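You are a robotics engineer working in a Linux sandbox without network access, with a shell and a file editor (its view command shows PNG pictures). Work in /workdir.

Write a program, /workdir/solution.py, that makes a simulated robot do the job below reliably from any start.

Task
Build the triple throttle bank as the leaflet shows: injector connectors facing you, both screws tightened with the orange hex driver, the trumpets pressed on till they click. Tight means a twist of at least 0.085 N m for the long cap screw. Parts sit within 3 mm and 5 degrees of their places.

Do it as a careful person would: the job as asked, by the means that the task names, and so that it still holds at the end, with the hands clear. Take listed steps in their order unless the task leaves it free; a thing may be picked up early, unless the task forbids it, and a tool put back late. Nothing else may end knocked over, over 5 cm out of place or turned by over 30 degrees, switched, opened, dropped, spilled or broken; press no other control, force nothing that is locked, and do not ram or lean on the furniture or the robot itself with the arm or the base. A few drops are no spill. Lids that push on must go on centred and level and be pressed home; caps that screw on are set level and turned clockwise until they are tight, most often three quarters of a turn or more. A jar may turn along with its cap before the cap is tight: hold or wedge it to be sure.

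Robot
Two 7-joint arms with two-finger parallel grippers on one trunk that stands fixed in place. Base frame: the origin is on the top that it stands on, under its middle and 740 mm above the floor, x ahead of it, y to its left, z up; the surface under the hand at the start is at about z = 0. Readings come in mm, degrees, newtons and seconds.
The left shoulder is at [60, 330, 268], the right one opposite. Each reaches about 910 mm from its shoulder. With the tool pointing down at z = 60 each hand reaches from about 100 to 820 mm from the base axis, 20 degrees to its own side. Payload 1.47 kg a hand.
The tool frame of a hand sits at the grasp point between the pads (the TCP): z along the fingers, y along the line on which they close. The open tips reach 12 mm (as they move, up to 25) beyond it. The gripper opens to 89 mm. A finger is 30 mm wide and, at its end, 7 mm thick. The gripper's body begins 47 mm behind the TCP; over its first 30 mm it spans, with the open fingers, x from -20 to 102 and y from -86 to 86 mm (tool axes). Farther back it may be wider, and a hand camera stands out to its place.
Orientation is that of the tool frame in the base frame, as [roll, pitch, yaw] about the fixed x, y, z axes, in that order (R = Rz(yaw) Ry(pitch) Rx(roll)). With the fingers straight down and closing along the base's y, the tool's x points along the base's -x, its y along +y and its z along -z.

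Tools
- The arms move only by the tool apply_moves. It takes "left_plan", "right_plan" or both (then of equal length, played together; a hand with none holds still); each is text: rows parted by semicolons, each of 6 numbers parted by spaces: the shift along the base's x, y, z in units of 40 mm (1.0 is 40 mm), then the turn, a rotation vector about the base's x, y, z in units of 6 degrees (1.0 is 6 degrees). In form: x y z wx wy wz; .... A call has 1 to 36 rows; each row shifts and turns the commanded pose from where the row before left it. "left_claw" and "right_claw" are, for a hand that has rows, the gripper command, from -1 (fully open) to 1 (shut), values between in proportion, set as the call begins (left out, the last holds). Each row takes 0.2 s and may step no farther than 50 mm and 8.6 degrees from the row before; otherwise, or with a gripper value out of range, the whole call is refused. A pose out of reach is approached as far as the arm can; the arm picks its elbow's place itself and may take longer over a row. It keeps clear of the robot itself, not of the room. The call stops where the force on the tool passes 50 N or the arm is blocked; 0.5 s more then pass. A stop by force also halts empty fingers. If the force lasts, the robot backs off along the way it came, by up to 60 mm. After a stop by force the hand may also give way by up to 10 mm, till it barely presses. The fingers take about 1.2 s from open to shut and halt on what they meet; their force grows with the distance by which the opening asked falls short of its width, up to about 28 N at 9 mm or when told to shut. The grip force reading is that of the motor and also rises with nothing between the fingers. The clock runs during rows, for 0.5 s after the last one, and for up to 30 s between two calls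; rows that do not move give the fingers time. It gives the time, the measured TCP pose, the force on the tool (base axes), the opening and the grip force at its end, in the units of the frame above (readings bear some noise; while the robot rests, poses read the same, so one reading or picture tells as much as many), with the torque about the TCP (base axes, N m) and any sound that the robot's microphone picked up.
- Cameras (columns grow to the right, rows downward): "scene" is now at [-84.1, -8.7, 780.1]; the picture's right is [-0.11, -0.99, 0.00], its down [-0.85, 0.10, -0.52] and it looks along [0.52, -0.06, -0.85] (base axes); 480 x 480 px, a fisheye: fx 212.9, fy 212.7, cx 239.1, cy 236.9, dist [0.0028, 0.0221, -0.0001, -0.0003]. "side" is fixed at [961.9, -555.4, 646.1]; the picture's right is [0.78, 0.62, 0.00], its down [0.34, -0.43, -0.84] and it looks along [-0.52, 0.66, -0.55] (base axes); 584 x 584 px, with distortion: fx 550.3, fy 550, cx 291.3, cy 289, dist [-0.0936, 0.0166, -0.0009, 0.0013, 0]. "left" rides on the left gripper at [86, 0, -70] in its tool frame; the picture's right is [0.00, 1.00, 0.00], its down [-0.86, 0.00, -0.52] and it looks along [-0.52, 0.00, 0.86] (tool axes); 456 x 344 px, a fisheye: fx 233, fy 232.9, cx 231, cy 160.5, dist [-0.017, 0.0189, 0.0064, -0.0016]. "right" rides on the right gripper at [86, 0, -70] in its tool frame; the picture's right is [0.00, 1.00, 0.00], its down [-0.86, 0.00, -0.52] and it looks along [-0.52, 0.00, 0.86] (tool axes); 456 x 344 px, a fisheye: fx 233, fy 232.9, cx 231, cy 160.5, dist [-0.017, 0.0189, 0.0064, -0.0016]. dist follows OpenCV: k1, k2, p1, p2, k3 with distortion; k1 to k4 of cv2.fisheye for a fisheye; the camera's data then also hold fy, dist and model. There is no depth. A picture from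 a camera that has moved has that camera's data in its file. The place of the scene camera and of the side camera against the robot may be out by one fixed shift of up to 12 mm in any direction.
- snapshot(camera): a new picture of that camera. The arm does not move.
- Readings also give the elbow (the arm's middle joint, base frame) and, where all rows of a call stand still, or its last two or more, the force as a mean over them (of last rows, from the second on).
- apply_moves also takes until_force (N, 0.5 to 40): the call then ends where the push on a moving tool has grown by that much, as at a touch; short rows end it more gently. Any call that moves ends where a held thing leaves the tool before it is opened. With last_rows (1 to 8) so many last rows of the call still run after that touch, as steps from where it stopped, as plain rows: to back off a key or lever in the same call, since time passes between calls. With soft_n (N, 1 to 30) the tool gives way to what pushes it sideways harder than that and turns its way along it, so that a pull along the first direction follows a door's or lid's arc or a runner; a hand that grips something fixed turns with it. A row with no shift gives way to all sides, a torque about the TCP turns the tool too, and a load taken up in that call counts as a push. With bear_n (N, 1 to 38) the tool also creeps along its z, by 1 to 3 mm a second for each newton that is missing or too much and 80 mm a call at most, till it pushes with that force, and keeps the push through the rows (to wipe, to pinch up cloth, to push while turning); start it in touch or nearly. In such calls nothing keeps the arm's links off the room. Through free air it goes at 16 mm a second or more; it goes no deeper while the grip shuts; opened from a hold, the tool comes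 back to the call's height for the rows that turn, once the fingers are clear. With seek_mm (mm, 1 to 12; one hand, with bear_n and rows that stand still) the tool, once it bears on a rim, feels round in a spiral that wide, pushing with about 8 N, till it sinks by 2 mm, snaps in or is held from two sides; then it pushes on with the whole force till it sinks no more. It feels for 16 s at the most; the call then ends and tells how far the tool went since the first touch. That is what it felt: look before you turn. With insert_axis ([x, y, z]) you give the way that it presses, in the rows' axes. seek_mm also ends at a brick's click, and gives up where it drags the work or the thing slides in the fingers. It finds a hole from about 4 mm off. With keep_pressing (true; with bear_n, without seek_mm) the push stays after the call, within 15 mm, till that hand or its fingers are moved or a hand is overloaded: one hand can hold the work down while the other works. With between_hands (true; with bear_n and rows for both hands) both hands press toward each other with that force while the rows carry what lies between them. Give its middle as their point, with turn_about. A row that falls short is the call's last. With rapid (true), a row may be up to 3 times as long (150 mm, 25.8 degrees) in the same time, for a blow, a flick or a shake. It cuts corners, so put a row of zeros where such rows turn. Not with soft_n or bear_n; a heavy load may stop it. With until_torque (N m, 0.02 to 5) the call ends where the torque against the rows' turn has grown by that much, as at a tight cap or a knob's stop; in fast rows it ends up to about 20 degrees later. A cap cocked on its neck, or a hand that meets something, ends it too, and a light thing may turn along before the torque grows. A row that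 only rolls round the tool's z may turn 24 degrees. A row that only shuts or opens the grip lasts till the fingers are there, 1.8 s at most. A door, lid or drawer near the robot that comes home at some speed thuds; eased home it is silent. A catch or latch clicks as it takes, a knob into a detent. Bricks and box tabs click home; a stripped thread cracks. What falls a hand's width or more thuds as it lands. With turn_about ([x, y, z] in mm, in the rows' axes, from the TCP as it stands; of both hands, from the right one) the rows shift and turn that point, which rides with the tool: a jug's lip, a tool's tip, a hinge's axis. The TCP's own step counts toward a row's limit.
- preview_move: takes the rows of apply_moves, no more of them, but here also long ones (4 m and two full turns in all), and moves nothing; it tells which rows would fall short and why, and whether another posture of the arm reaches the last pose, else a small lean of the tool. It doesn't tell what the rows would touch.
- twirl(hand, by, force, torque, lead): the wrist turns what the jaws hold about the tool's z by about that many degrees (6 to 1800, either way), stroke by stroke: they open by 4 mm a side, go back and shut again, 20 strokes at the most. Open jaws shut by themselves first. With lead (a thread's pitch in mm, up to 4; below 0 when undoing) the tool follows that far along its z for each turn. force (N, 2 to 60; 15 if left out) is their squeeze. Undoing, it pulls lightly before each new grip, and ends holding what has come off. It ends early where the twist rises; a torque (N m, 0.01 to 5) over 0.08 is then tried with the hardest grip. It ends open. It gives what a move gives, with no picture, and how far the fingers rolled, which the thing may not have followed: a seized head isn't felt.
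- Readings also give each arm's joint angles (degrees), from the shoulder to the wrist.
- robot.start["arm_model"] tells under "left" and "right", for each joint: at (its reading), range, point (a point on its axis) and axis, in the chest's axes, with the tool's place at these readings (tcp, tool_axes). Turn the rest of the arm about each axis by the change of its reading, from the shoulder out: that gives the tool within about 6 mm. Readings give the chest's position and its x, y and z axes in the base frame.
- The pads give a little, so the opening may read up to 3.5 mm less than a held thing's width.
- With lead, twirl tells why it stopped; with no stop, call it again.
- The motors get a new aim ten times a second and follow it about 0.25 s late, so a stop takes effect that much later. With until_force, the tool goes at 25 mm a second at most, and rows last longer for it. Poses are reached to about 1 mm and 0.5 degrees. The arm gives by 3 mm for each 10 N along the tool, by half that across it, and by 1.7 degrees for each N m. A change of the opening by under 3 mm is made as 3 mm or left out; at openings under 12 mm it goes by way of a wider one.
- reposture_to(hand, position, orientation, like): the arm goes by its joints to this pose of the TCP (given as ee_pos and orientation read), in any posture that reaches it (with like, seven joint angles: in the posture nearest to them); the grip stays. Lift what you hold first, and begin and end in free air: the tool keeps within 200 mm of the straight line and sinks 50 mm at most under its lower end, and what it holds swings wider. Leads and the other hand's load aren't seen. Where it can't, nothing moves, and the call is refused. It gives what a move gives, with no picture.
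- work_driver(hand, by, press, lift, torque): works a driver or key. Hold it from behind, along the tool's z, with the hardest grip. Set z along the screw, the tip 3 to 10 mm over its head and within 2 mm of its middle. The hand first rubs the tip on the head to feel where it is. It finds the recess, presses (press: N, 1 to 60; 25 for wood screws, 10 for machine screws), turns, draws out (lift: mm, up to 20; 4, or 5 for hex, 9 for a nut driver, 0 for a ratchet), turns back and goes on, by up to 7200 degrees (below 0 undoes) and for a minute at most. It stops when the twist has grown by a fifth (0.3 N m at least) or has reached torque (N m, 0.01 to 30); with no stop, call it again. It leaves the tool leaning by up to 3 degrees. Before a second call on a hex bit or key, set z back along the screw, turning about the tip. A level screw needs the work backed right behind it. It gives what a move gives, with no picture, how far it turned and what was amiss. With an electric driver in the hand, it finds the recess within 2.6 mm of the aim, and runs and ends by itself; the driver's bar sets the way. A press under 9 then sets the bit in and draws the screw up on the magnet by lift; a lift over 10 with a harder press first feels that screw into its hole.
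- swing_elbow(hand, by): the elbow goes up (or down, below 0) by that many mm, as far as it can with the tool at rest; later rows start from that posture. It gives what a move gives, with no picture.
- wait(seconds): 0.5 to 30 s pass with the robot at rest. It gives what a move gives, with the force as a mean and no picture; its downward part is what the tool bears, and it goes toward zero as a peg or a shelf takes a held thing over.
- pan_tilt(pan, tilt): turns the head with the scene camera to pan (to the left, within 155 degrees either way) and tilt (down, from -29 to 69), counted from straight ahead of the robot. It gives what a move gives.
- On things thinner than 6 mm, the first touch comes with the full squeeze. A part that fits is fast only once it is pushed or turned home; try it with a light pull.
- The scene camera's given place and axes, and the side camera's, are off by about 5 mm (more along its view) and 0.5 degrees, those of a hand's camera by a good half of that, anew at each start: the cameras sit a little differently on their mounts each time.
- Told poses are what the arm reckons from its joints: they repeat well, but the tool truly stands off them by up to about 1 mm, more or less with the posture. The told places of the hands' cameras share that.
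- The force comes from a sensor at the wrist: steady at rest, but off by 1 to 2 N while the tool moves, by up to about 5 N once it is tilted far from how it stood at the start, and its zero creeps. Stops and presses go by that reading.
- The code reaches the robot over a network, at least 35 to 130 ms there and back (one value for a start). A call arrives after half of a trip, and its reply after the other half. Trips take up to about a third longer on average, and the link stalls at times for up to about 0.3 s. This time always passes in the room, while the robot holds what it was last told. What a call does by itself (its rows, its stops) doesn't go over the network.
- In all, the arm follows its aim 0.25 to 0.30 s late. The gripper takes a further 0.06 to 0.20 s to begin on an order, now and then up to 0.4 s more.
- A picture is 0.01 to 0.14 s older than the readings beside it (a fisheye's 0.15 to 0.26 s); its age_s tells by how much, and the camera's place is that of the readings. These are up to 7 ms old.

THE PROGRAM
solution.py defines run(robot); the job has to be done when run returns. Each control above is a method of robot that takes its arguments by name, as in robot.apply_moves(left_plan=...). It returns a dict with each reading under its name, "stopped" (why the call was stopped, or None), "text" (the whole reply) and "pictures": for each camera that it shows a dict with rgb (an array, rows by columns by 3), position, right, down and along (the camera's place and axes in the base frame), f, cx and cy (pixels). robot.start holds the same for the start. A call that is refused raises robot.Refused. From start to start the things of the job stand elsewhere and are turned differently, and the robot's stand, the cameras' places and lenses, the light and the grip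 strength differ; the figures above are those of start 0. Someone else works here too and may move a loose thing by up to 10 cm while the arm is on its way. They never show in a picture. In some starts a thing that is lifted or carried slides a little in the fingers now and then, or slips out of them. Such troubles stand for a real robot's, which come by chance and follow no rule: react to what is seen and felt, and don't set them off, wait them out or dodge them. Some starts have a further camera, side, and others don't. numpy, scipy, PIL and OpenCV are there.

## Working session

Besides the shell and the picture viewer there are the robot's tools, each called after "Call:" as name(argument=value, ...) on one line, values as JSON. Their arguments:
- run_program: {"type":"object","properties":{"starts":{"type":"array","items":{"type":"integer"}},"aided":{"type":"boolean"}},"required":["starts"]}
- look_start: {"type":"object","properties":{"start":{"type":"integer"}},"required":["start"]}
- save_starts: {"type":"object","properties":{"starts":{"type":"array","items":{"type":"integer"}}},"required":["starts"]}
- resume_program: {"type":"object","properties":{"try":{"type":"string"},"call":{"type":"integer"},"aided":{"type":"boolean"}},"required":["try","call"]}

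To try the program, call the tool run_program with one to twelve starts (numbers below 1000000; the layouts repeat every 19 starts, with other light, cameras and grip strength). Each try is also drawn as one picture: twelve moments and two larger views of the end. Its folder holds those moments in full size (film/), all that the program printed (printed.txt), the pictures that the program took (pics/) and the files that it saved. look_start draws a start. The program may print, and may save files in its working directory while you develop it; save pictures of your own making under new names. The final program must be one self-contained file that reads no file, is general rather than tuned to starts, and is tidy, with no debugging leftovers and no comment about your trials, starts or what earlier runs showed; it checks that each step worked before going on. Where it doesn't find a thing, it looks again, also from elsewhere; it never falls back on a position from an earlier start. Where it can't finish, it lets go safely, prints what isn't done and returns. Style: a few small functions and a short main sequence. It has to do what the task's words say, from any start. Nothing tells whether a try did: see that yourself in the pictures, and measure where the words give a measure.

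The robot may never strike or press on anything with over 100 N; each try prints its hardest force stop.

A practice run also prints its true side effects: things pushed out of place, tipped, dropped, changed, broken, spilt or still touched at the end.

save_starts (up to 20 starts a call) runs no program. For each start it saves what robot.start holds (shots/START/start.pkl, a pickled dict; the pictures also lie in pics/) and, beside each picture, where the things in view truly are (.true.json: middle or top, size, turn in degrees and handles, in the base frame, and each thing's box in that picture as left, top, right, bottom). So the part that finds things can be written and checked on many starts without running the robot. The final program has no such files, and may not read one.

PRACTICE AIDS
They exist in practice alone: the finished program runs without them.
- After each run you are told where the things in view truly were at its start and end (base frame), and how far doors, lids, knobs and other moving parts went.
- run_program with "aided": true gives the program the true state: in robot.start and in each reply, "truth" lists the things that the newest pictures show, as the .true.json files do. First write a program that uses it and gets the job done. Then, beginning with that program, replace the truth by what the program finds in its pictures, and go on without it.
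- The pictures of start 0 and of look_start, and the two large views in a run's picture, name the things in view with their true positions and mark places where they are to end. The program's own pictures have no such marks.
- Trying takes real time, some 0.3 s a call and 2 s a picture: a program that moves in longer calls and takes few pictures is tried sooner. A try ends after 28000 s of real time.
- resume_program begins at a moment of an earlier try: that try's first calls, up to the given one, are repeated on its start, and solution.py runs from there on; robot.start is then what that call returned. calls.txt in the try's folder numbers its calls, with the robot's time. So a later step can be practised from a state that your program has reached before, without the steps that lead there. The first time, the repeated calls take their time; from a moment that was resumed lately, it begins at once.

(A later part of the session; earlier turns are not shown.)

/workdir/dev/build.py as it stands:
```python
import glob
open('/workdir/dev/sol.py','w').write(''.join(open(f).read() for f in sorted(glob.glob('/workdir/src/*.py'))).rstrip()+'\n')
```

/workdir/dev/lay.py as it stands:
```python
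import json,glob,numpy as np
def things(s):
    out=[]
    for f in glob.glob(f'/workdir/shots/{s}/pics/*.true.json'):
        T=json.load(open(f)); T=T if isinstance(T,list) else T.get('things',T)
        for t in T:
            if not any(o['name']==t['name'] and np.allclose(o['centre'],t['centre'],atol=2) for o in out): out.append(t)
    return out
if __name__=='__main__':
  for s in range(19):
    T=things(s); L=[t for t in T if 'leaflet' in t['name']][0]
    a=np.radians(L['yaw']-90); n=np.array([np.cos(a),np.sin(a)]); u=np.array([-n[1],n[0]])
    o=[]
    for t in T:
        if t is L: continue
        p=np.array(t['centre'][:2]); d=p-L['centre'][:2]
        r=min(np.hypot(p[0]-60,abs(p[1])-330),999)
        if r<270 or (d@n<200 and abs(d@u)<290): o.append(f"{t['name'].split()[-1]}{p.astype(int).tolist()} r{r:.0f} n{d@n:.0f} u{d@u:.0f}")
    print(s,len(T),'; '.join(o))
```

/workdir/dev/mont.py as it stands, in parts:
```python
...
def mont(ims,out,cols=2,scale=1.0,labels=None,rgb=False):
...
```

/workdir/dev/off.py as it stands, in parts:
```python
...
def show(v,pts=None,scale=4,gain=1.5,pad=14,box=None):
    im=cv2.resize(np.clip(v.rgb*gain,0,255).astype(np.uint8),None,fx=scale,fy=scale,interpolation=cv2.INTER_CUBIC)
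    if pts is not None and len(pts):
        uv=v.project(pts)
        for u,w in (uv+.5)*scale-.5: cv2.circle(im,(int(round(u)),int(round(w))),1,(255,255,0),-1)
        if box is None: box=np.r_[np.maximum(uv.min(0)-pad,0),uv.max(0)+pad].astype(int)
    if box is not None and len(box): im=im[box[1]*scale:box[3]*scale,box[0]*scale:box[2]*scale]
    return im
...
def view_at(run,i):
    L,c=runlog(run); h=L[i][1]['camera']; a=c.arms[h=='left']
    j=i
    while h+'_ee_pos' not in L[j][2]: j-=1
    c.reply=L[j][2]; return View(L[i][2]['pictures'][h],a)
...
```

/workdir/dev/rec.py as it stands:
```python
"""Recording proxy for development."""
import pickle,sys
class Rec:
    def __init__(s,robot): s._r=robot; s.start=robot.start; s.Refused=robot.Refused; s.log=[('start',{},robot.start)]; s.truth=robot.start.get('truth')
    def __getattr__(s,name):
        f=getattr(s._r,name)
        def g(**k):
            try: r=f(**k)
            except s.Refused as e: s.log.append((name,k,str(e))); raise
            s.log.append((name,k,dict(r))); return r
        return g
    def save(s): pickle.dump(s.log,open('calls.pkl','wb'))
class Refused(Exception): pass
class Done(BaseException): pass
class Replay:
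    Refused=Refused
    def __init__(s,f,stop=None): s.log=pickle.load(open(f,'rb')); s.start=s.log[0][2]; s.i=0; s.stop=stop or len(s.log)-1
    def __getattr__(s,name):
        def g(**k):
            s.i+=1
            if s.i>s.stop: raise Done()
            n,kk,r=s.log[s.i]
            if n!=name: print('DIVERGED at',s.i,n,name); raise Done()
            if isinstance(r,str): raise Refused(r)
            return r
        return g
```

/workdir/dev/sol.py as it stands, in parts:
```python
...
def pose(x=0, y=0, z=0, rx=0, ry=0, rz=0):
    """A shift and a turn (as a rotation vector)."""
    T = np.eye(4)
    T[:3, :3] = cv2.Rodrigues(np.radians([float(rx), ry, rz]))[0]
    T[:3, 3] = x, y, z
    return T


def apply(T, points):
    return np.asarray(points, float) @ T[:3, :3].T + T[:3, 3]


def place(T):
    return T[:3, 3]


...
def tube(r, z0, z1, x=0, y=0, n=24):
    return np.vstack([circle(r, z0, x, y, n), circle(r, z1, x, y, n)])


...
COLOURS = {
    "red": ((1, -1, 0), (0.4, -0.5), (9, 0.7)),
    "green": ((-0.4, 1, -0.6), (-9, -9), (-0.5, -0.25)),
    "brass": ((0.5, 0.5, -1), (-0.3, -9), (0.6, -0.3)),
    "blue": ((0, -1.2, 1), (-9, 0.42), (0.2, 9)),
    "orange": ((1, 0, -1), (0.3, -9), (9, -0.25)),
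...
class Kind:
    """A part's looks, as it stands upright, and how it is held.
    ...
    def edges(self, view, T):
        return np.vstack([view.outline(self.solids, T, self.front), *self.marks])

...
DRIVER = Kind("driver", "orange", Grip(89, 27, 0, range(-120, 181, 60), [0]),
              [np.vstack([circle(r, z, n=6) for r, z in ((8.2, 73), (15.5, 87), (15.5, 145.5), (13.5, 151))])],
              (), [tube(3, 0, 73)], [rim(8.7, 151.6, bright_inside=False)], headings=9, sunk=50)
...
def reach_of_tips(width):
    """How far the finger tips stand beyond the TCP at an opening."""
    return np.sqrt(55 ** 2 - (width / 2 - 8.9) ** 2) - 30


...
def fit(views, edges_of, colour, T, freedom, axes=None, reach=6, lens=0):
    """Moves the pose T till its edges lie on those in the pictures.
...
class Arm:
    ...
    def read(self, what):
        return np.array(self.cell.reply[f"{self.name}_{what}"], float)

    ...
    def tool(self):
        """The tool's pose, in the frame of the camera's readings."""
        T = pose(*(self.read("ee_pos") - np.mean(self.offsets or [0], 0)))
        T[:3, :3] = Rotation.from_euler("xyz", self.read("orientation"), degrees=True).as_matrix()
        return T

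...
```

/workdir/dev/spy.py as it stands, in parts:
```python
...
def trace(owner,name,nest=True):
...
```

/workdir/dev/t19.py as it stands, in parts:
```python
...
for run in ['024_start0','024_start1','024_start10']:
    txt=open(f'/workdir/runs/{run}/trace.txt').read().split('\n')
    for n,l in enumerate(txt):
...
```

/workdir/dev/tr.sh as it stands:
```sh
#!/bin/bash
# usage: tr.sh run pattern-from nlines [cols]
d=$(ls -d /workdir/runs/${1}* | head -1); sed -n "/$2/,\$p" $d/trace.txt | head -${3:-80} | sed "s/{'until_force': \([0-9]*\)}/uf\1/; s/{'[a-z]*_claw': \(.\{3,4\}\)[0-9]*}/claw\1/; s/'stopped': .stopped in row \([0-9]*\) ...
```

```bash
cd /workdir && dev/tr.sh 034_start11 'fetch  driver' 130 230 | grep -v "uf8 *$"
```

```text
> fetch  driver
> sight left driver[569.6 274.8 4.0 h80.5] s0.52
#608 750s repos l [569.6 275.8 310.3 h20.6 t0.4] F [0.  0.1 0. ] w 18.5  
#610 look TRUE driver [570.0, 275.0, 80.0] y90.0 t0
= fit_part () driver[569.0 274.3 4.0 h81.0] s0.52 -> driver[569.4 274.3 4.0 h88.9] s1.00
< sight driver[569.4 274.3 4.0 h88.9] s1.00
> close_in left driver[569.4 274.3 4.0 h88.9] s1.00 [0.0 0.0 113.8 h-60.0]
#611 752s l [569.3 274.0 309.2 h20.5] F [0.  0.4 0. ] w 38.4 claw0.12 
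#612 753s repos l [569.5 274.0 209.9 h28.7 t0.3] F [0.2 0.4 0.1] w 38.4  
#614 look TRUE driver [570.0, 275.0, 80.0] y90.0 t0
= fit_part () driver[569.4 274.3 4.0 h88.9] s1.00 -> driver[569.4 274.3 4.0 h90.0] s0.99
#617 look TRUE driver [570.0, 275.0, 80.0] y90.0 t0
= fit_part () driver[569.4 274.3 4.0 h90.0] s0.99 -> driver[569.4 274.1 4.0 h90.1] s1.00
< close_in driver[569.4 274.1 4.0 h90.1] s1.00
> take left driver[569.4 274.1 4.0 h90.1] s1.00 [0.0 0.0 113.8 h-60.0]
#619 762s l [569.4 274.4 117.5 h30.0] F [-0.4  0.   0.1] w 26.9 claw1.0 
#621 look TRUE driver [570.0, 275.0, 80.0] y90.0 t0
= fit_part () driver[569.4 274.1 4.0 h90.1] s1.00 -> driver[569.2 274.2 4.0 h89.9] s1.00
#622 765s l [569.5 274.2 127.8 h30.0] F [-0.4  0.1 -0.7] w 26.9  
#623 766s l [569.0 274.2 197.3 h30.0] F [ 0.3  0.  -0.9] w 26.9  
#625 HELD driver err(tool) [ 1.5 -0.1 -0.6] tilt 0 dyaw -90 w 26.9
< fetch left
> offer left [25.0 -40.0 107.5 h0.0] 0
#626 769s repos l [473.5 -117.7 261.4 h0.0] F [-0.2 -0.2 -0.5] w 26.9  
> check_hold left
#629 HELD driver err(tool) [ 1.2 -0.8  0.1] tilt 0 dyaw -90 w 26.9
SLIDE [-3.2 -0.   1.3] tilt -2.0 s1.00
< check_hold 
= fit_body () [449.5 -75.4 -0.0 h-0.0] -> ([449.6 -75.4 -0.0 h0.1] 0.79)
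< offer [474.3 -115.3 222.3 h0.2 t1.9]
#633 838s work_ l [469.9 -115.5 221.2 h-91.7 t1.5] F [-0.4  0.6  0.6] w 26.9 {'by': 3600, 'press': 10, 'lift': 5, 'torque': 0.14} {'stopped': 'the bit has found no recess', 'turned': 21.0}
#634 839s l [470.0 -115.5 236.4 h-91.7 t1.7] F [-0.1  0.1 -0.7] w 26.9  
#635 841s l [469.8 -116.0 271.0 h-91.7 t1.5] F [ 0.1  0.4 -0.6] w 26.9  
PRINT Trouble: the screw is not tight.
> recover 
> put_back left
#636 843s repos l [568.7 273.9 198.2 h30.1 t1.9] F [ 0.2  0.1 -1. ] w 26.9  
> check_hold left
#638 HELD driver err(tool) [ 2.  -0.5 -1.4] tilt 2 dyaw -90 w 26.9
SLIDE [-1.4  0.  -0.5] tilt -0.8 s1.00
< check_hold 
> feel_in left [568.8 274.1 118.8 h30.0 t1.9] 50 5
#644 852s l [569.3 274.2 163.3 h30.0 t1.9] F [0.  0.3 0.7] w 26.9 uf6 {TOUCH r9}
#645 853s l [569.2 274.2 171.9 h30.0 t1.9] F [ 0.3  0.2 -0.5] w 26.9  
#651 860s l [569.9 274.1 163.3 h30.0 t1.8] F [0.  0.2 0.6] w 26.9 uf6 {TOUCH r9}
#652 860s l [569.5 273.3 172.0 h30.0 t1.9] F [-0.2  0.5 -0.5] w 26.9  
#657 866s l [569.4 274.7 163.4 h30.0 t1.9] F [-0.1  0.3  1. ] w 26.9 uf6 {TOUCH r9}
#658 867s l [569.1 274.6 171.5 h30.0 t1.9] F [ 0.2  0.4 -0.5] w 26.9  
#662 872s l [568.9 275.0 163.2 h30.0 t1.9] F [-0.1  0.6  0.8] w 26.9 uf6 {TOUCH r9}
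#663 873s l [568.4 274.4 172.1 h30.0 t1.9] F [ 0.1  0.1 -0.5] w 26.9  
#665 876s l [568.9 274.2 163.3 h30.0 t1.9] F [0.1 0.3 1.1] w 26.9 uf6 {TOUCH r9}
#666 878s l [568.4 274.5 171.7 h30.0 t1.9] F [ 0.4  0.4 -0.7] w 26.9  
#668 881s l [568.7 273.0 163.2 h30.0 t1.9] F [0.2 0.3 0.8] w 26.9 uf6 {TOUCH r9}
#669 882s l [568.5 273.4 172.0 h30.0 t1.9] F [-0.1  0.  -0.9] w 26.9  
#672 886s l [569.7 273.7 163.2 h30.0 t1.9] F [0.1 0.  0.5] w 26.9 uf6 {TOUCH r10}
#673 887s l [568.5 273.3 171.9 h30.0 t1.9] F [ 0.1  0.6 -0.7] w 26.9  
#676 891s l [570.7 274.1 163.5 h30.0 t1.9] F [-0.3  0.2  0.6] w 26.9 uf6 {TOUCH r10}
#677 892s l [570.4 273.9 171.7 h30.0 t1.9] F [ 0.4  0.2 -1. ] w 26.9  
#679 895s l [570.6 275.2 163.2 h30.0 t1.9] F [0.2 0.  0.9] w 26.9 uf6 {TOUCH r9}
#680 896s l [570.0 274.9 171.8 h30.0 t1.9] F [ 0.2  0.4 -0.8] w 26.9  
#685 902s l [570.0 275.3 163.4 h30.0 t1.9] F [0.  0.5 0.7] w 26.9 uf6 {TOUCH r9}
#686 903s l [569.3 275.6 171.6 h30.0 t1.9] F [ 0.1  0.1 -1.2] w 26.9  
#688 907s l [568.4 274.8 163.3 h30.0 t1.8] F [-0.2  0.1  1. ] w 26.9 uf6 {TOUCH r10}
#689 908s l [568.3 274.9 171.7 h30.0 t1.9] F [ 0.6  0.3 -0.7] w 26.9  
#691 911s l [567.7 275.1 163.4 h30.0 t1.9] F [-0.3  0.4  1. ] w 26.9 uf6 {TOUCH r9}
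#692 912s l [567.5 275.4 171.5 h30.0 t1.9] F [ 0.1  0.3 -0.3] w 26.9  
#696 922s l [567.0 274.0 117.7 h30.0 t1.7] F [ 0.1 -1.1  0.1] w 26.9 uf6 
> let_go left 85
#697 923s l [567.1 274.7 117.9 h30.0 t1.8] F [0.1 0.1 0.6] w 36.0 claw0.19 
#698 926s l [567.0 274.4 202.5 h30.0 t1.8] F [0.4 0.1 0. ] w 36.0  
< let_go driver[567.2 273.8 2.8 h89.9] s1.00
> fetch  driver
> sight left driver[569.2 274.2 4.0 h89.9] s1.00
#699 927s repos l [569.1 273.8 309.4 h30.1] F [0.  0.4 0.5] w 36.0  
#701 look TRUE driver [571.0, 275.0, 80.0] y90.0 t0
= fit_part () driver[569.3 275.0 4.0 h84.5] s0.52 -> driver[569.8 274.7 4.0 h90.4] s1.00
< sight driver[569.8 274.7 4.0 h90.4] s1.00
> close_in left driver[569.8 274.7 4.0 h90.4] s1.00 [-0.0 0.0 113.8 h-60.0]
#702 930s l [569.1 273.8 309.3 h30.1] F [0.3 0.3 0.4] w 38.9 claw0.12 
#703 931s repos l [569.3 274.1 209.4 h30.5] F [ 0.7  0.4 -0.1] w 38.9  
#705 look TRUE driver [571.0, 275.0, 80.0] y90.0 t0
= fit_part () driver[569.8 274.7 4.0 h90.4] s1.00 -> driver[570.2 274.6 4.0 h89.8] s1.00
#710 look TRUE driver [571.0, 275.0, 80.0] y90.0 t0
= fit_part () driver[570.2 274.6 4.0 h89.8] s1.00 -> driver[569.7 274.5 4.0 h89.5] s0.99
< close_in driver[569.7 274.5 4.0 h89.5] s0.99
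> take left driver[569.7 274.5 4.0 h89.5] s0.99 [-0.0 0.0 113.8 h-60.0]
```

```bash
cd /workdir && cat dev/mont.py; cat > dev/t21.py <<'EOF'
import sys; sys.path.insert(0,'/workdir/dev')
from off import *
ims=[]
for run,idx in (('034_start11',(621,625,629,638,841,896)),('034_start9',(736,740,754,821)),('026_start3',(529,607))):
    for i in idx:
        v=view_at(run,i); 
        ims.append(show(v,None,3,box=(181,90,281,260)))
mont(ims,'/workdir/my/a.png',6,rgb=True)
EOF
python3 dev/t21.py
```

```text
import cv2, numpy as np, sys
def mont(ims,out,cols=2,scale=1.0,labels=None,rgb=False):
    o=[]
    for k,i in enumerate(ims):
        if isinstance(i,str): i=cv2.imread(i)
        elif rgb: i=i[...,::-1]
        i=cv2.resize(np.ascontiguousarray(i),None,fx=scale,fy=scale,interpolation=cv2.INTER_CUBIC if scale>1 else cv2.INTER_AREA)
        if labels: cv2.putText(i,str(labels[k]),(4,14),cv2.FONT_HERSHEY_SIMPLEX,0.45,(0,255,255),1,cv2.LINE_AA)
        o.append(i)
    H=max(i.shape[0] for i in o); W=max(i.shape[1] for i in o)
    o=[np.pad(i,((0,H-i.shape[0]),(0,W-i.shape[1]),(0,0))) for i in o]
    while len(o)%cols: o.append(np.zeros_like(o[0]))
    cv2.imwrite(out,np.vstack([np.hstack(o[k:k+cols]) for k in range(0,len(o),cols)]))
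if __name__=='__main__':
    mont(sys.argv[4:],sys.argv[1],int(sys.argv[2]),float(sys.argv[3]),[a.split('/')[-1] for a in sys.argv[4:]])
```

View /workdir/my/a.png

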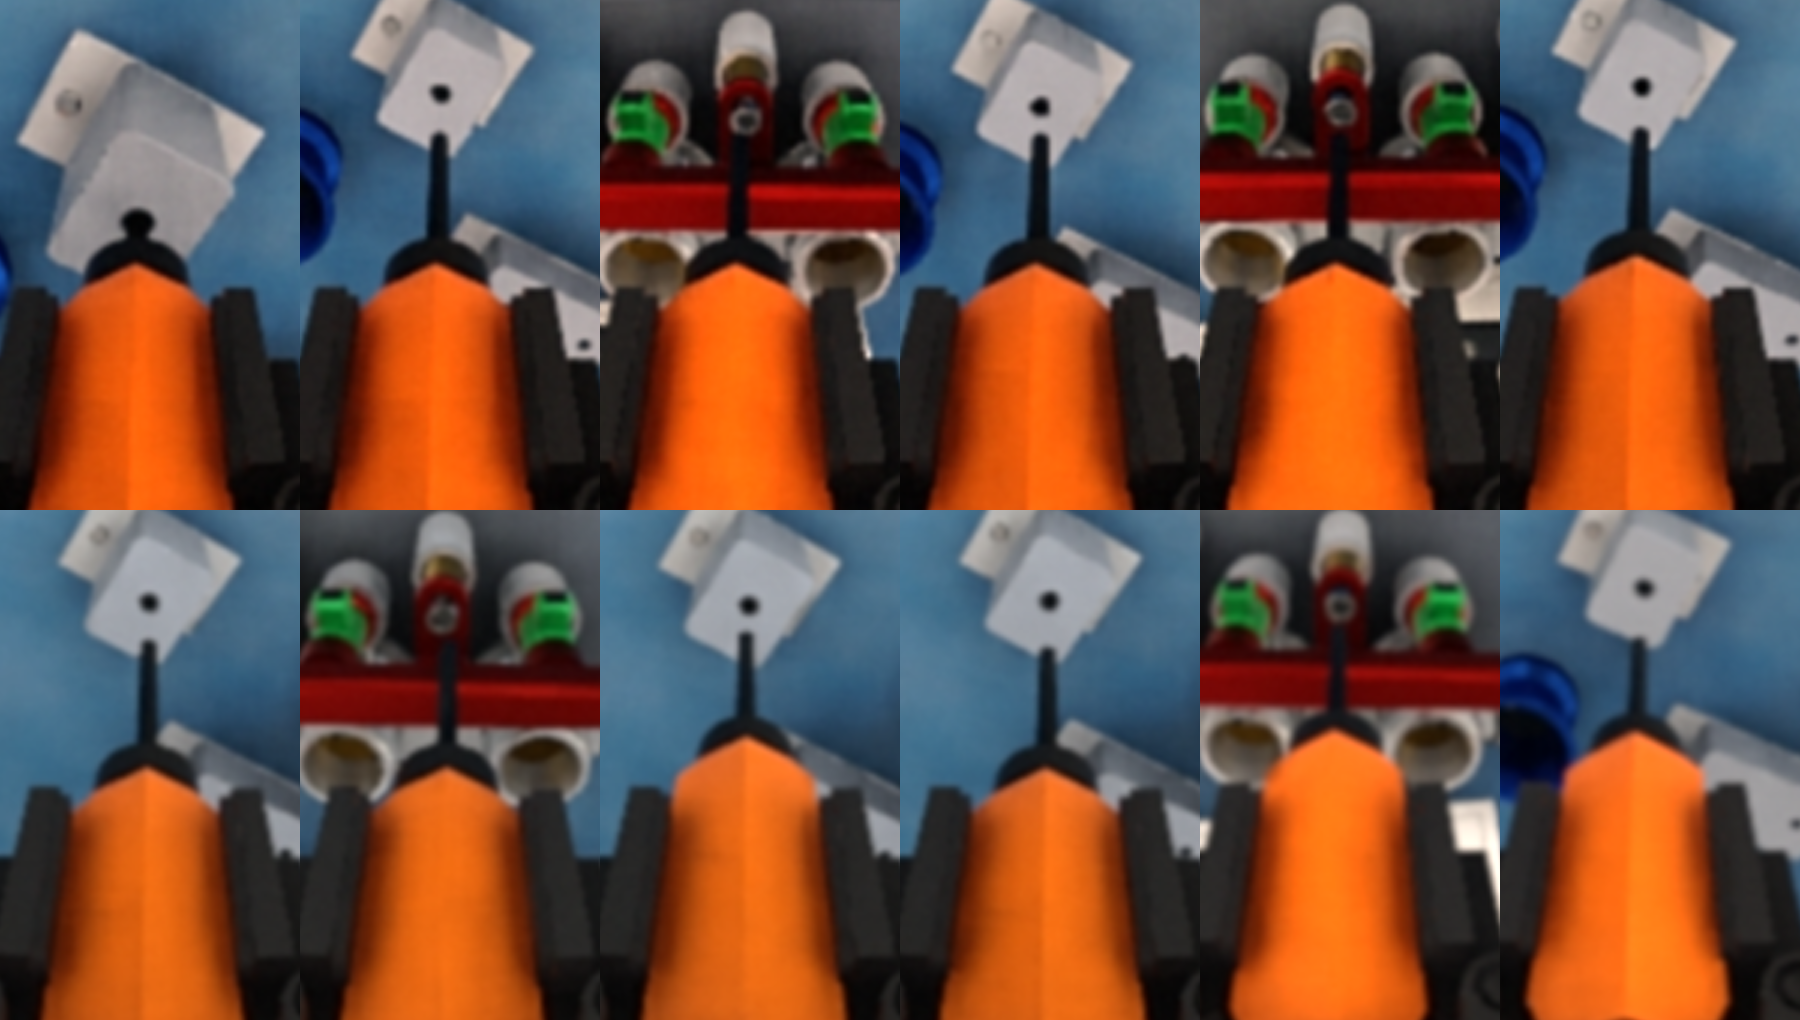

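```bash
cd /workdir && cat > dev/t21.py <<'EOF'
import sys,re,glob; sys.path.insert(0,'/workdir/dev')
from off import *
COLOURS['black']=((-0.6,-0.2,-0.2),)
BIT=Kind('bit','black',None,[tube(2.9,0,55)])
ims=[]
for run in ('034_start11','034_start9','026_start3','026_start0','026_start10'):
    txt=open(glob.glob(f'/workdir/runs/{run}/trace.txt')[0]).read().split('\n')
    for n,l in enumerate(txt):
        m=re.search(r'#(\d+) HELD driver',l)
        if not m: continue
        i=int(m[1]); v=view_at(run,i)
        tips=89 if run.startswith('034') else None
        T=v.tool@pose(0,0,reach_of_tips(27)+89)@pose(rx=180)@pose(rz=30)
        pads=v.tool@pose(0,0,reach_of_tips(27)-6)
        T0=T
        for _ in range(2):
            T,s1=fit([v],DRIVER.edges,'orange',T,(0,0,6,0,0,0),pads,12)
            T,s2=fit([v],lambda view,T:BIT.edges(view,T),'black',T,(0,0,0,1,3,0),pads,6)
        print(run,l.strip()[:62],'| tip',(place(T)-place(T0))@v.tool[:3,:3],f'{s1:.2f} {s2:.2f}', 'stand' if v.tool[2,3]<215 else '')
        if v.tool[2,3]<215: ims.append(show(v,apply(T,BIT.edges(v,T).mean(1)),6,box=(211,120,251,180)))
mont(ims,'/workdir/my/a.png',7,rgb=True)
EOF
python3 dev/t21.py
```

```text
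034_start11 #625 HELD driver err(tool) [ 1.5 -0.1 -0.6] tilt 0 dyaw -90 w  | tip [-0.3 -0.1 -0.2] 0.55 0.69 stand
034_start11 #629 HELD driver err(tool) [ 1.2 -0.8  0.1] tilt 0 dyaw -90 w  | tip [ 0.1 -0.2 -0.6] 0.50 0.60 
034_start11 #638 HELD driver err(tool) [ 2.  -0.5 -1.4] tilt 2 dyaw -90 w  | tip [-0.4  0.1 -1.4] 0.57 0.71 stand
034_start11 #719 HELD driver err(tool) [ 1.5 -0.3 -0.9] tilt 0 dyaw -89 w  | tip [-0.1  0.5  0.1] 0.52 0.71 stand
034_start11 #723 HELD driver err(tool) [ 0.6 -0.4 -0.6] tilt 0 dyaw -89 w  | tip [ 0.4  0.6 -0.1] 0.55 0.60 
034_start11 #731 HELD driver err(tool) [ 1.8 -0.1 -0.8] tilt 2 dyaw -89 w  | tip [-0.8 -0.2 -0.3] 0.59 0.71 stand
034_start11 #818 HELD driver err(tool) [ 1.5 -0.8 -0.7] tilt 1 dyaw -30 w  | tip [ 2.7 -0.1  0.3] 0.41 0.74 stand
034_start11 #822 HELD driver err(tool) [ 1.5 -0.7 -0.7] tilt 1 dyaw -30 w  | tip [ 2.3 -0.1 -0.3] 0.48 0.56 
034_start11 #841 HELD driver err(tool) [ 0.1 -1.  -2.2] tilt 0 dyaw -30 w  | tip [ 2.4 -0.  -1.5] 0.57 0.60 
034_start11 #850 HELD driver err(tool) [ 1.7  0.  -1.2] tilt 2 dyaw -30 w  | tip [-0.6  0.1 -1.1] 0.57 0.71 stand
034_start11 #873 HELD driver err(tool) [ 1.6 -0.8 -0.9] tilt 1 dyaw -90 w  | tip [ 2.5 -0.4  1.8] 0.52 0.71 stand
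034_start11 #877 HELD driver err(tool) [ 1.  -0.3 -0.9] tilt 2 dyaw -90 w  | tip [ 2.8 -0.3  2.2] 0.52 0.67 
034_start11 #896 HELD driver err(tool) [ 0.6 -0.4 -1.4] tilt 0 dyaw -90 w  | tip [ 0.3 -0.   1.4] 0.64 0.71 stand
034_start9 #736 HELD driver err(tool) [ 0.1 -0.4 -0.9] tilt 0 dyaw -30 w  | tip [-0.2  0.5 -0.6] 0.62 0.69 stand
034_start9 #740 HELD driver err(tool) [ 0.3 -0.2 -0.6] tilt 0 dyaw -30 w  | tip [ 2.7  0.1 -1.3] 0.57 0.58 
034_start9 #754 HELD driver err(tool) [-0.8 -0.6 11.1] tilt 1 dyaw -29 w  | tip [-2.8 -0.8 10.8] 0.75 0.80 stand
034_start9 #780 HELD driver err(tool) [-0.3 -0.4 -0.4] tilt 0 dyaw -30 w  | tip [ 0.2  0.2 -0.3] 0.62 0.71 stand
034_start9 #784 HELD driver err(tool) [ 0.2  0.3 -0. ] tilt 0 dyaw -30 w  | tip [0.5 0.1 0.2] 0.55 0.73 
034_start9 #799 HELD driver err(tool) [ 0.4 -0.3 -0.1] tilt 0 dyaw -30 w  | tip [ 2.5  0.3 -0.3] 0.57 0.62 
034_start9 #821 HELD driver err(tool) [-1.  -0.5 -0.9] tilt 2 dyaw -30 w  | tip [-2.6  0.1 -1.5] 0.65 0.73 stand
026_start3 #529 HELD driver err(tool) [ 1.1 -0.5 -0.7] tilt 0 dyaw -29 w  | tip [ 0.4  0.6 10.9] 0.42 0.54 
026_start3 #538 HELD driver err(tool) [ 0.3  0.2 -0.9] tilt 0 dyaw -29 w  | tip [-0.8  0.4 11.2] 0.38 0.82 stand
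026_start3 #569 HELD driver err(tool) [ 1.4  1.5 -0.7] tilt 1 dyaw -91 w  | tip [-0.2  1.5 12.3] 0.41 0.66 
026_start3 #588 HELD driver err(tool) [ 1.5  1.6 -1.8] tilt 1 dyaw -92 w  | tip [-0.7 -0.1 12.3] 0.42 0.61 
026_start3 #607 HELD driver err(tool) [-0.6  1.7 -2.2] tilt 3 dyaw -92 w  | tip [-4.3  0.  11.1] 0.47 0.80 stand
026_start0 #517 HELD driver err(tool) [ 0.7 -0.5 -0. ] tilt 0 dyaw -30 w  | tip [-1.5  0.  10.7] 0.69 0.65 
026_start0 #537 HELD driver err(tool) [-0.8 -0.1 -0.7] tilt 1 dyaw -29 w  | tip [ 1.8 -0.1 11.2] 0.62 0.59 
026_start0 #557 HELD driver err(tool) [-0.6 -0.1 -0.6] tilt 1 dyaw -30 w  | tip [-6.8  0.2 10. ] 0.44 0.82 stand
026_start10 #548 HELD driver err(tool) [ 1.1 -0.6 -0. ] tilt 0 dyaw -30 w  | tip [-0.1  0.1 10.3] 0.62 0.63 
026_start10 #561 HELD driver err(tool) [-0.5  0.2 -1.4] tilt 3 dyaw -30 w  | tip [-3.4  0.   9.2] 0.59 0.76 stand
026_start10 #589 HELD driver err(tool) [ 0.2 -0.1 -0.1] tilt 0 dyaw -30 w  | tip [-1.7 -0.1 10.6] 0.60 0.65 
026_start10 #609 HELD driver err(tool) [ 0.2 -0.2 -1.6] tilt 0 dyaw -30 w  | tip [0.4 0.  9. ] 0.65 0.67 
026_start10 #616 HELD driver err(tool) [-1.2 -0.5 -0.2] tilt 2 dyaw -29 w  | tip [-2.   0.   9.3] 0.54 0.76 stand
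026_start10 #725 HELD driver err(tool) [-0.2  0.2 -0.5] tilt 2 dyaw -90 w  | tip [-0.9 -1.   7.3] 0.61 0.54 
026_start10 #745 HELD driver err(tool) [-0.   0.8 -1.1] tilt 3 dyaw -89 w  | tip [-5.1 -0.2  7.2] 0.64 0.80 stand
```

View /workdir/my/a.png

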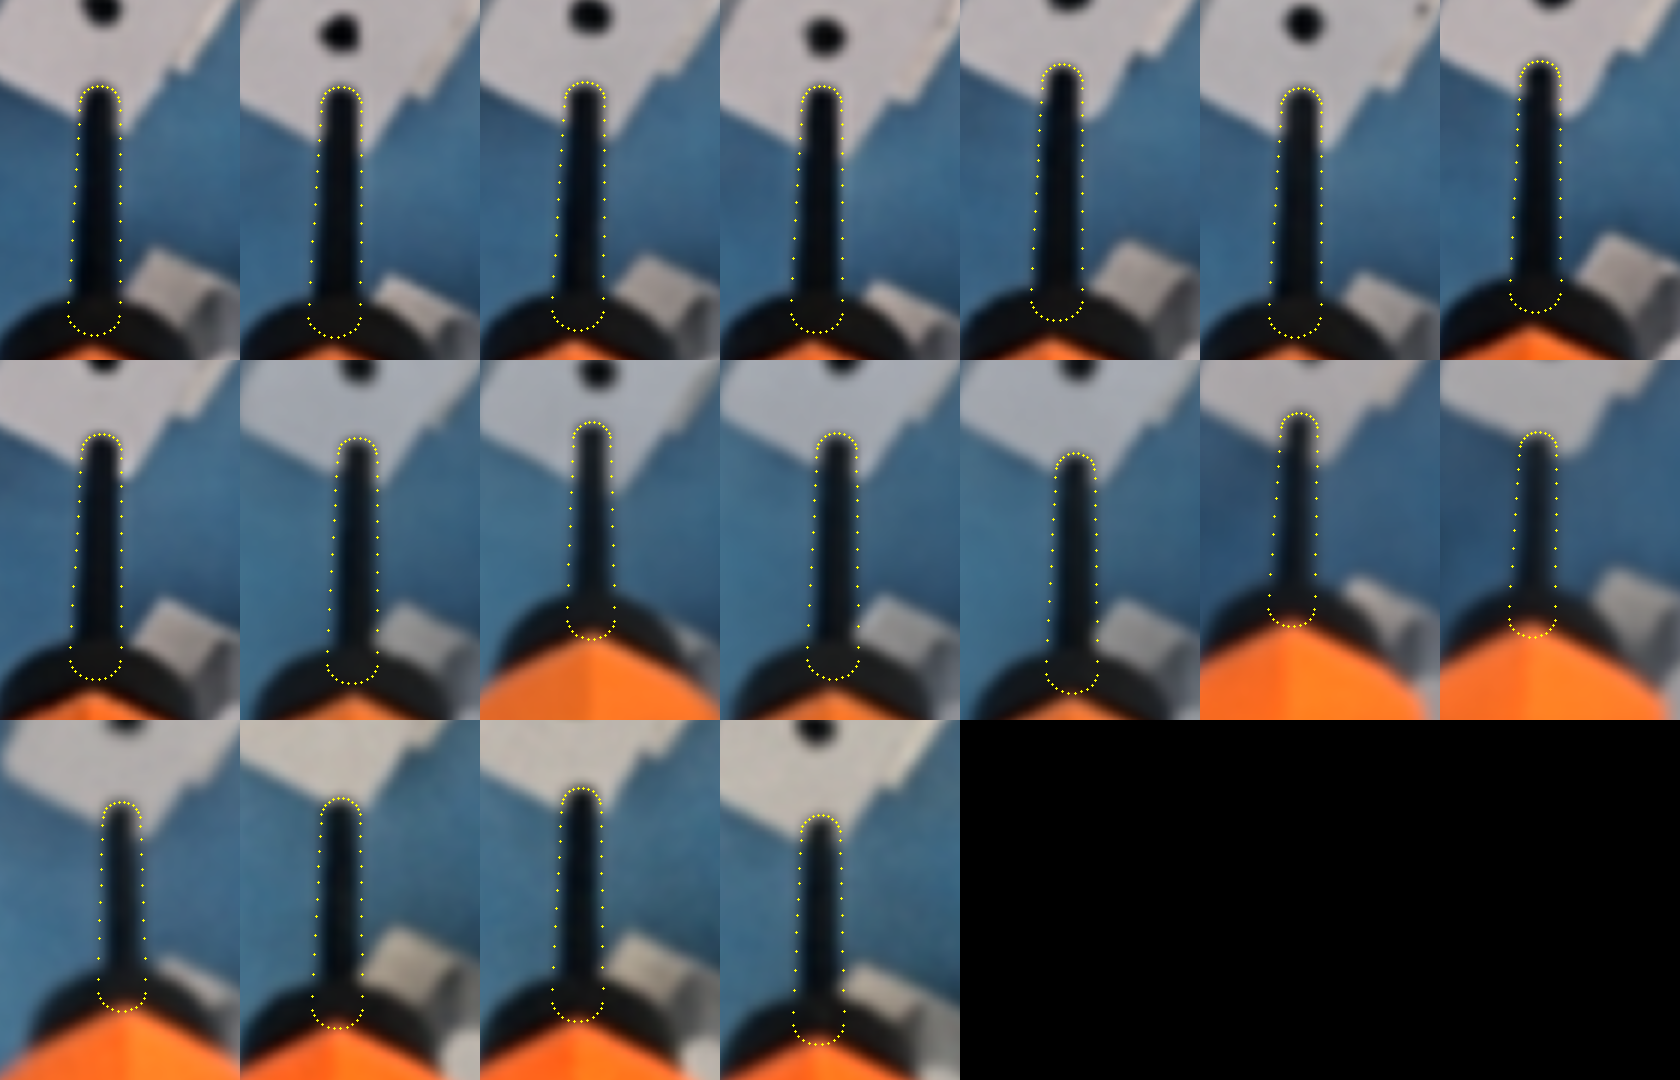

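```bash
cd /workdir && for r in 034_start8 034_start9 034_start11; do echo $r; awk '/> press_seal/{f=1} /^> fetch/{f=0} f' runs/$r/trace.txt | grep "until_force': 26\|TRUE seal\|< seen_at" | sed "s/{'stopped.*row \([0-9]*\).*/ row\1/" | cut -c1-150; done; grep -h "TRUE seal \[450" runs/034_start{8,9,11}/trace.txt | grep -o "TRUE seal \[[^]]*\] y[-0-9.]* t[0-9]*" | uniq -c | awk '{printf "%s;", $0} END{print ""}' | sed 's/TRUE seal//g; s/  */ /g' | cut -c1-2500
```

```text
034_start8
  #160 look TRUE seal [451.0, -5.0, 54.0] y-15.0 t1
  #166 209s apply r [447.7 -5.3 77.0 h-0.1 t0.4] F [-1.5 -1.3  1.8] w 14.4 {'until_force': 26}  row17
    #171 look TRUE seal [450.0, -5.0, 52.0] y-15.0 t5
  < seen_at [-0.5 0.1 0.2 h0.0]
  #215 look TRUE seal [450.0, 75.0, 53.0] y-130.0 t1
  #222 270s apply r [449.7 74.2 76.9 h0.3 t1.0] F [-0.8 -0.3  0.8] w 14.4 {'until_force': 26}  row20
    #227 look TRUE seal [450.0, 75.0, 51.0] y-133.0 t1
  < seen_at [-0.7 -0.1 -0.6 h0.0]
  #389 look TRUE seal [450.0, 156.0, 52.0] y30.0 t0
  #394 478s apply r [448.3 155.0 77.0 h-0.1 t0.6] F [-0.8  0.3  1.3] w 14.7 {'until_force': 26}  row20
    #399 look TRUE seal [450.0, 155.0, 51.0] y31.0 t1
  < seen_at [-0.6 0.3 -0.9 h-0.0]
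034_start9
  #96 look TRUE seal [451.0, -105.0, 54.0] y-92.0 t1
  #106 130s apply r [450.3 -105.4 75.5 h0.0 t0.6] F [0.6 0.  0.2] w 14.9 {'until_force': 26}  row18
    #111 look TRUE seal [450.0, -105.0, 51.0] y-92.0 t1
  < seen_at [-0.7 -0.1 -1.5 h-0.0]
  #154 look TRUE seal [449.0, -25.0, 54.0] y18.0 t0
  #163 197s apply r [450.5 -25.2 76.8 h0.2 t0.5] F [ 0.   0.  -0.2] w 14.9 {'until_force': 26}  row20
    #168 look TRUE seal [450.0, -25.0, 51.0] y19.0 t0
  < seen_at [-0.8 0.1 -0.8 h-0.0]
  #216 look TRUE seal [450.0, 55.0, 54.0] y-45.0 t0
  #221 263s apply r [450.7 54.3 75.6 h-0.2 t0.7] F [ 0.  -0.2 -0.4] w 14.4 {'until_force': 26}  row20
    #226 look TRUE seal [450.0, 55.0, 51.0] y-45.0 t0
  < seen_at [-0.8 0.3 -1.2 h0.0]
034_start11
  #97 look TRUE seal [450.0, -155.0, 54.0] y44.0 t1
  #104 132s apply r [448.8 -155.6 76.6 h-0.2 t0.6] F [-0.5 -1.   1.1] w 14.9 {'until_force': 26}  row17
    #109 look TRUE seal [450.0, -155.0, 51.0] y45.0 t1
  < seen_at [-0.5 -0.1 -0.6 h-0.0]
  #147 look TRUE seal [450.0, -75.0, 54.0] y144.0 t0
  #152 189s apply r [450.3 -76.1 75.0 h0.0] F [0.3 1.1 0.9] w 15.6 {'until_force': 26}  row18
    #157 look TRUE seal [450.0, -75.0, 51.0] y143.0 t0
  < seen_at [-0.6 -0.2 -0.8 h0.0]
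  #235 look TRUE seal [450.0, 5.0, 54.0] y145.0 t0
  #240 295s apply r [449.5 4.7 74.9 h0.0 t0.4] F [1.3 0.6 0.5] w 15.6 {'until_force': 26}  row19
    #245 look TRUE seal [450.0, 5.0, 51.0] y144.0 t0
  < seen_at [-0.6 0.0 -1.1 h0.0]
 1 [450.0, -5.0, 52.0] y-15.0 t5; 2 [450.0, 75.0, 53.0] y-130.0 t1; 1 [450.0, 75.0, 51.0] y-133.0 t1; 2 [450.0, 156.0, 52.0] y30.0 t0; 1 [450.0, 155.0, 51.0] y31.0 t1; 1 [450.0, -5.0, 51.0] y-16.0 t1; 1 [450.0, 75.0, 51.0] y-133.0 t1; 1 [450.0, 155.0, 51.0] y31.0 t0; 1 [450.0, -105.0, 51.0] y-92.0 t1; 1 [450.0, -25.0, 51.0] y19.0 t0; 2 [450.0, 55.0, 54.0] y-45.0 t0; 1 [450.0, 55.0, 51.0] y-45.0 t0; 1 [450.0, -105.0, 51.0] y-92.0 t1; 1 [450.0, -25.0, 51.0] y19.0 t0; 1 [450.0, 55.0, 51.0] y-45.0 t0; 1 [450.0, -25.0, 51.0] y19.0 t0; 2 [450.0, -105.0, 51.0] y-92.0 t0; 2 [450.0, -25.0, 51.0] y19.0 t0; 1 [450.0, 55.0, 51.0] y-45.0 t0; 2 [450.0, -155.0, 54.0] y44.0 t1; 1 [450.0, -155.0, 51.0] y45.0 t1; 2 [450.0, -75.0, 54.0] y144.0 t0; 1 [450.0, -75.0, 51.0] y143.0 t0; 2 [450.0, 5.0, 54.0] y145.0 t0; 1 [450.0, 5.0, 51.0] y144.0 t0; 1 [450.0, -155.0, 51.0] y45.0 t1; 1 [450.0, -75.0, 51.0] y143.0 t1; 1 [450.0, 5.0, 51.0] y144.0 t0; 1 [450.0, -75.0, 51.0] y143.0 t1; 2 [450.0, -155.0, 51.0] y45.0 t1; 2 [450.0, -75.0, 51.0] y143.0 t1; 2 [450.0, 5.0, 51.0] y144.0 t0;
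```

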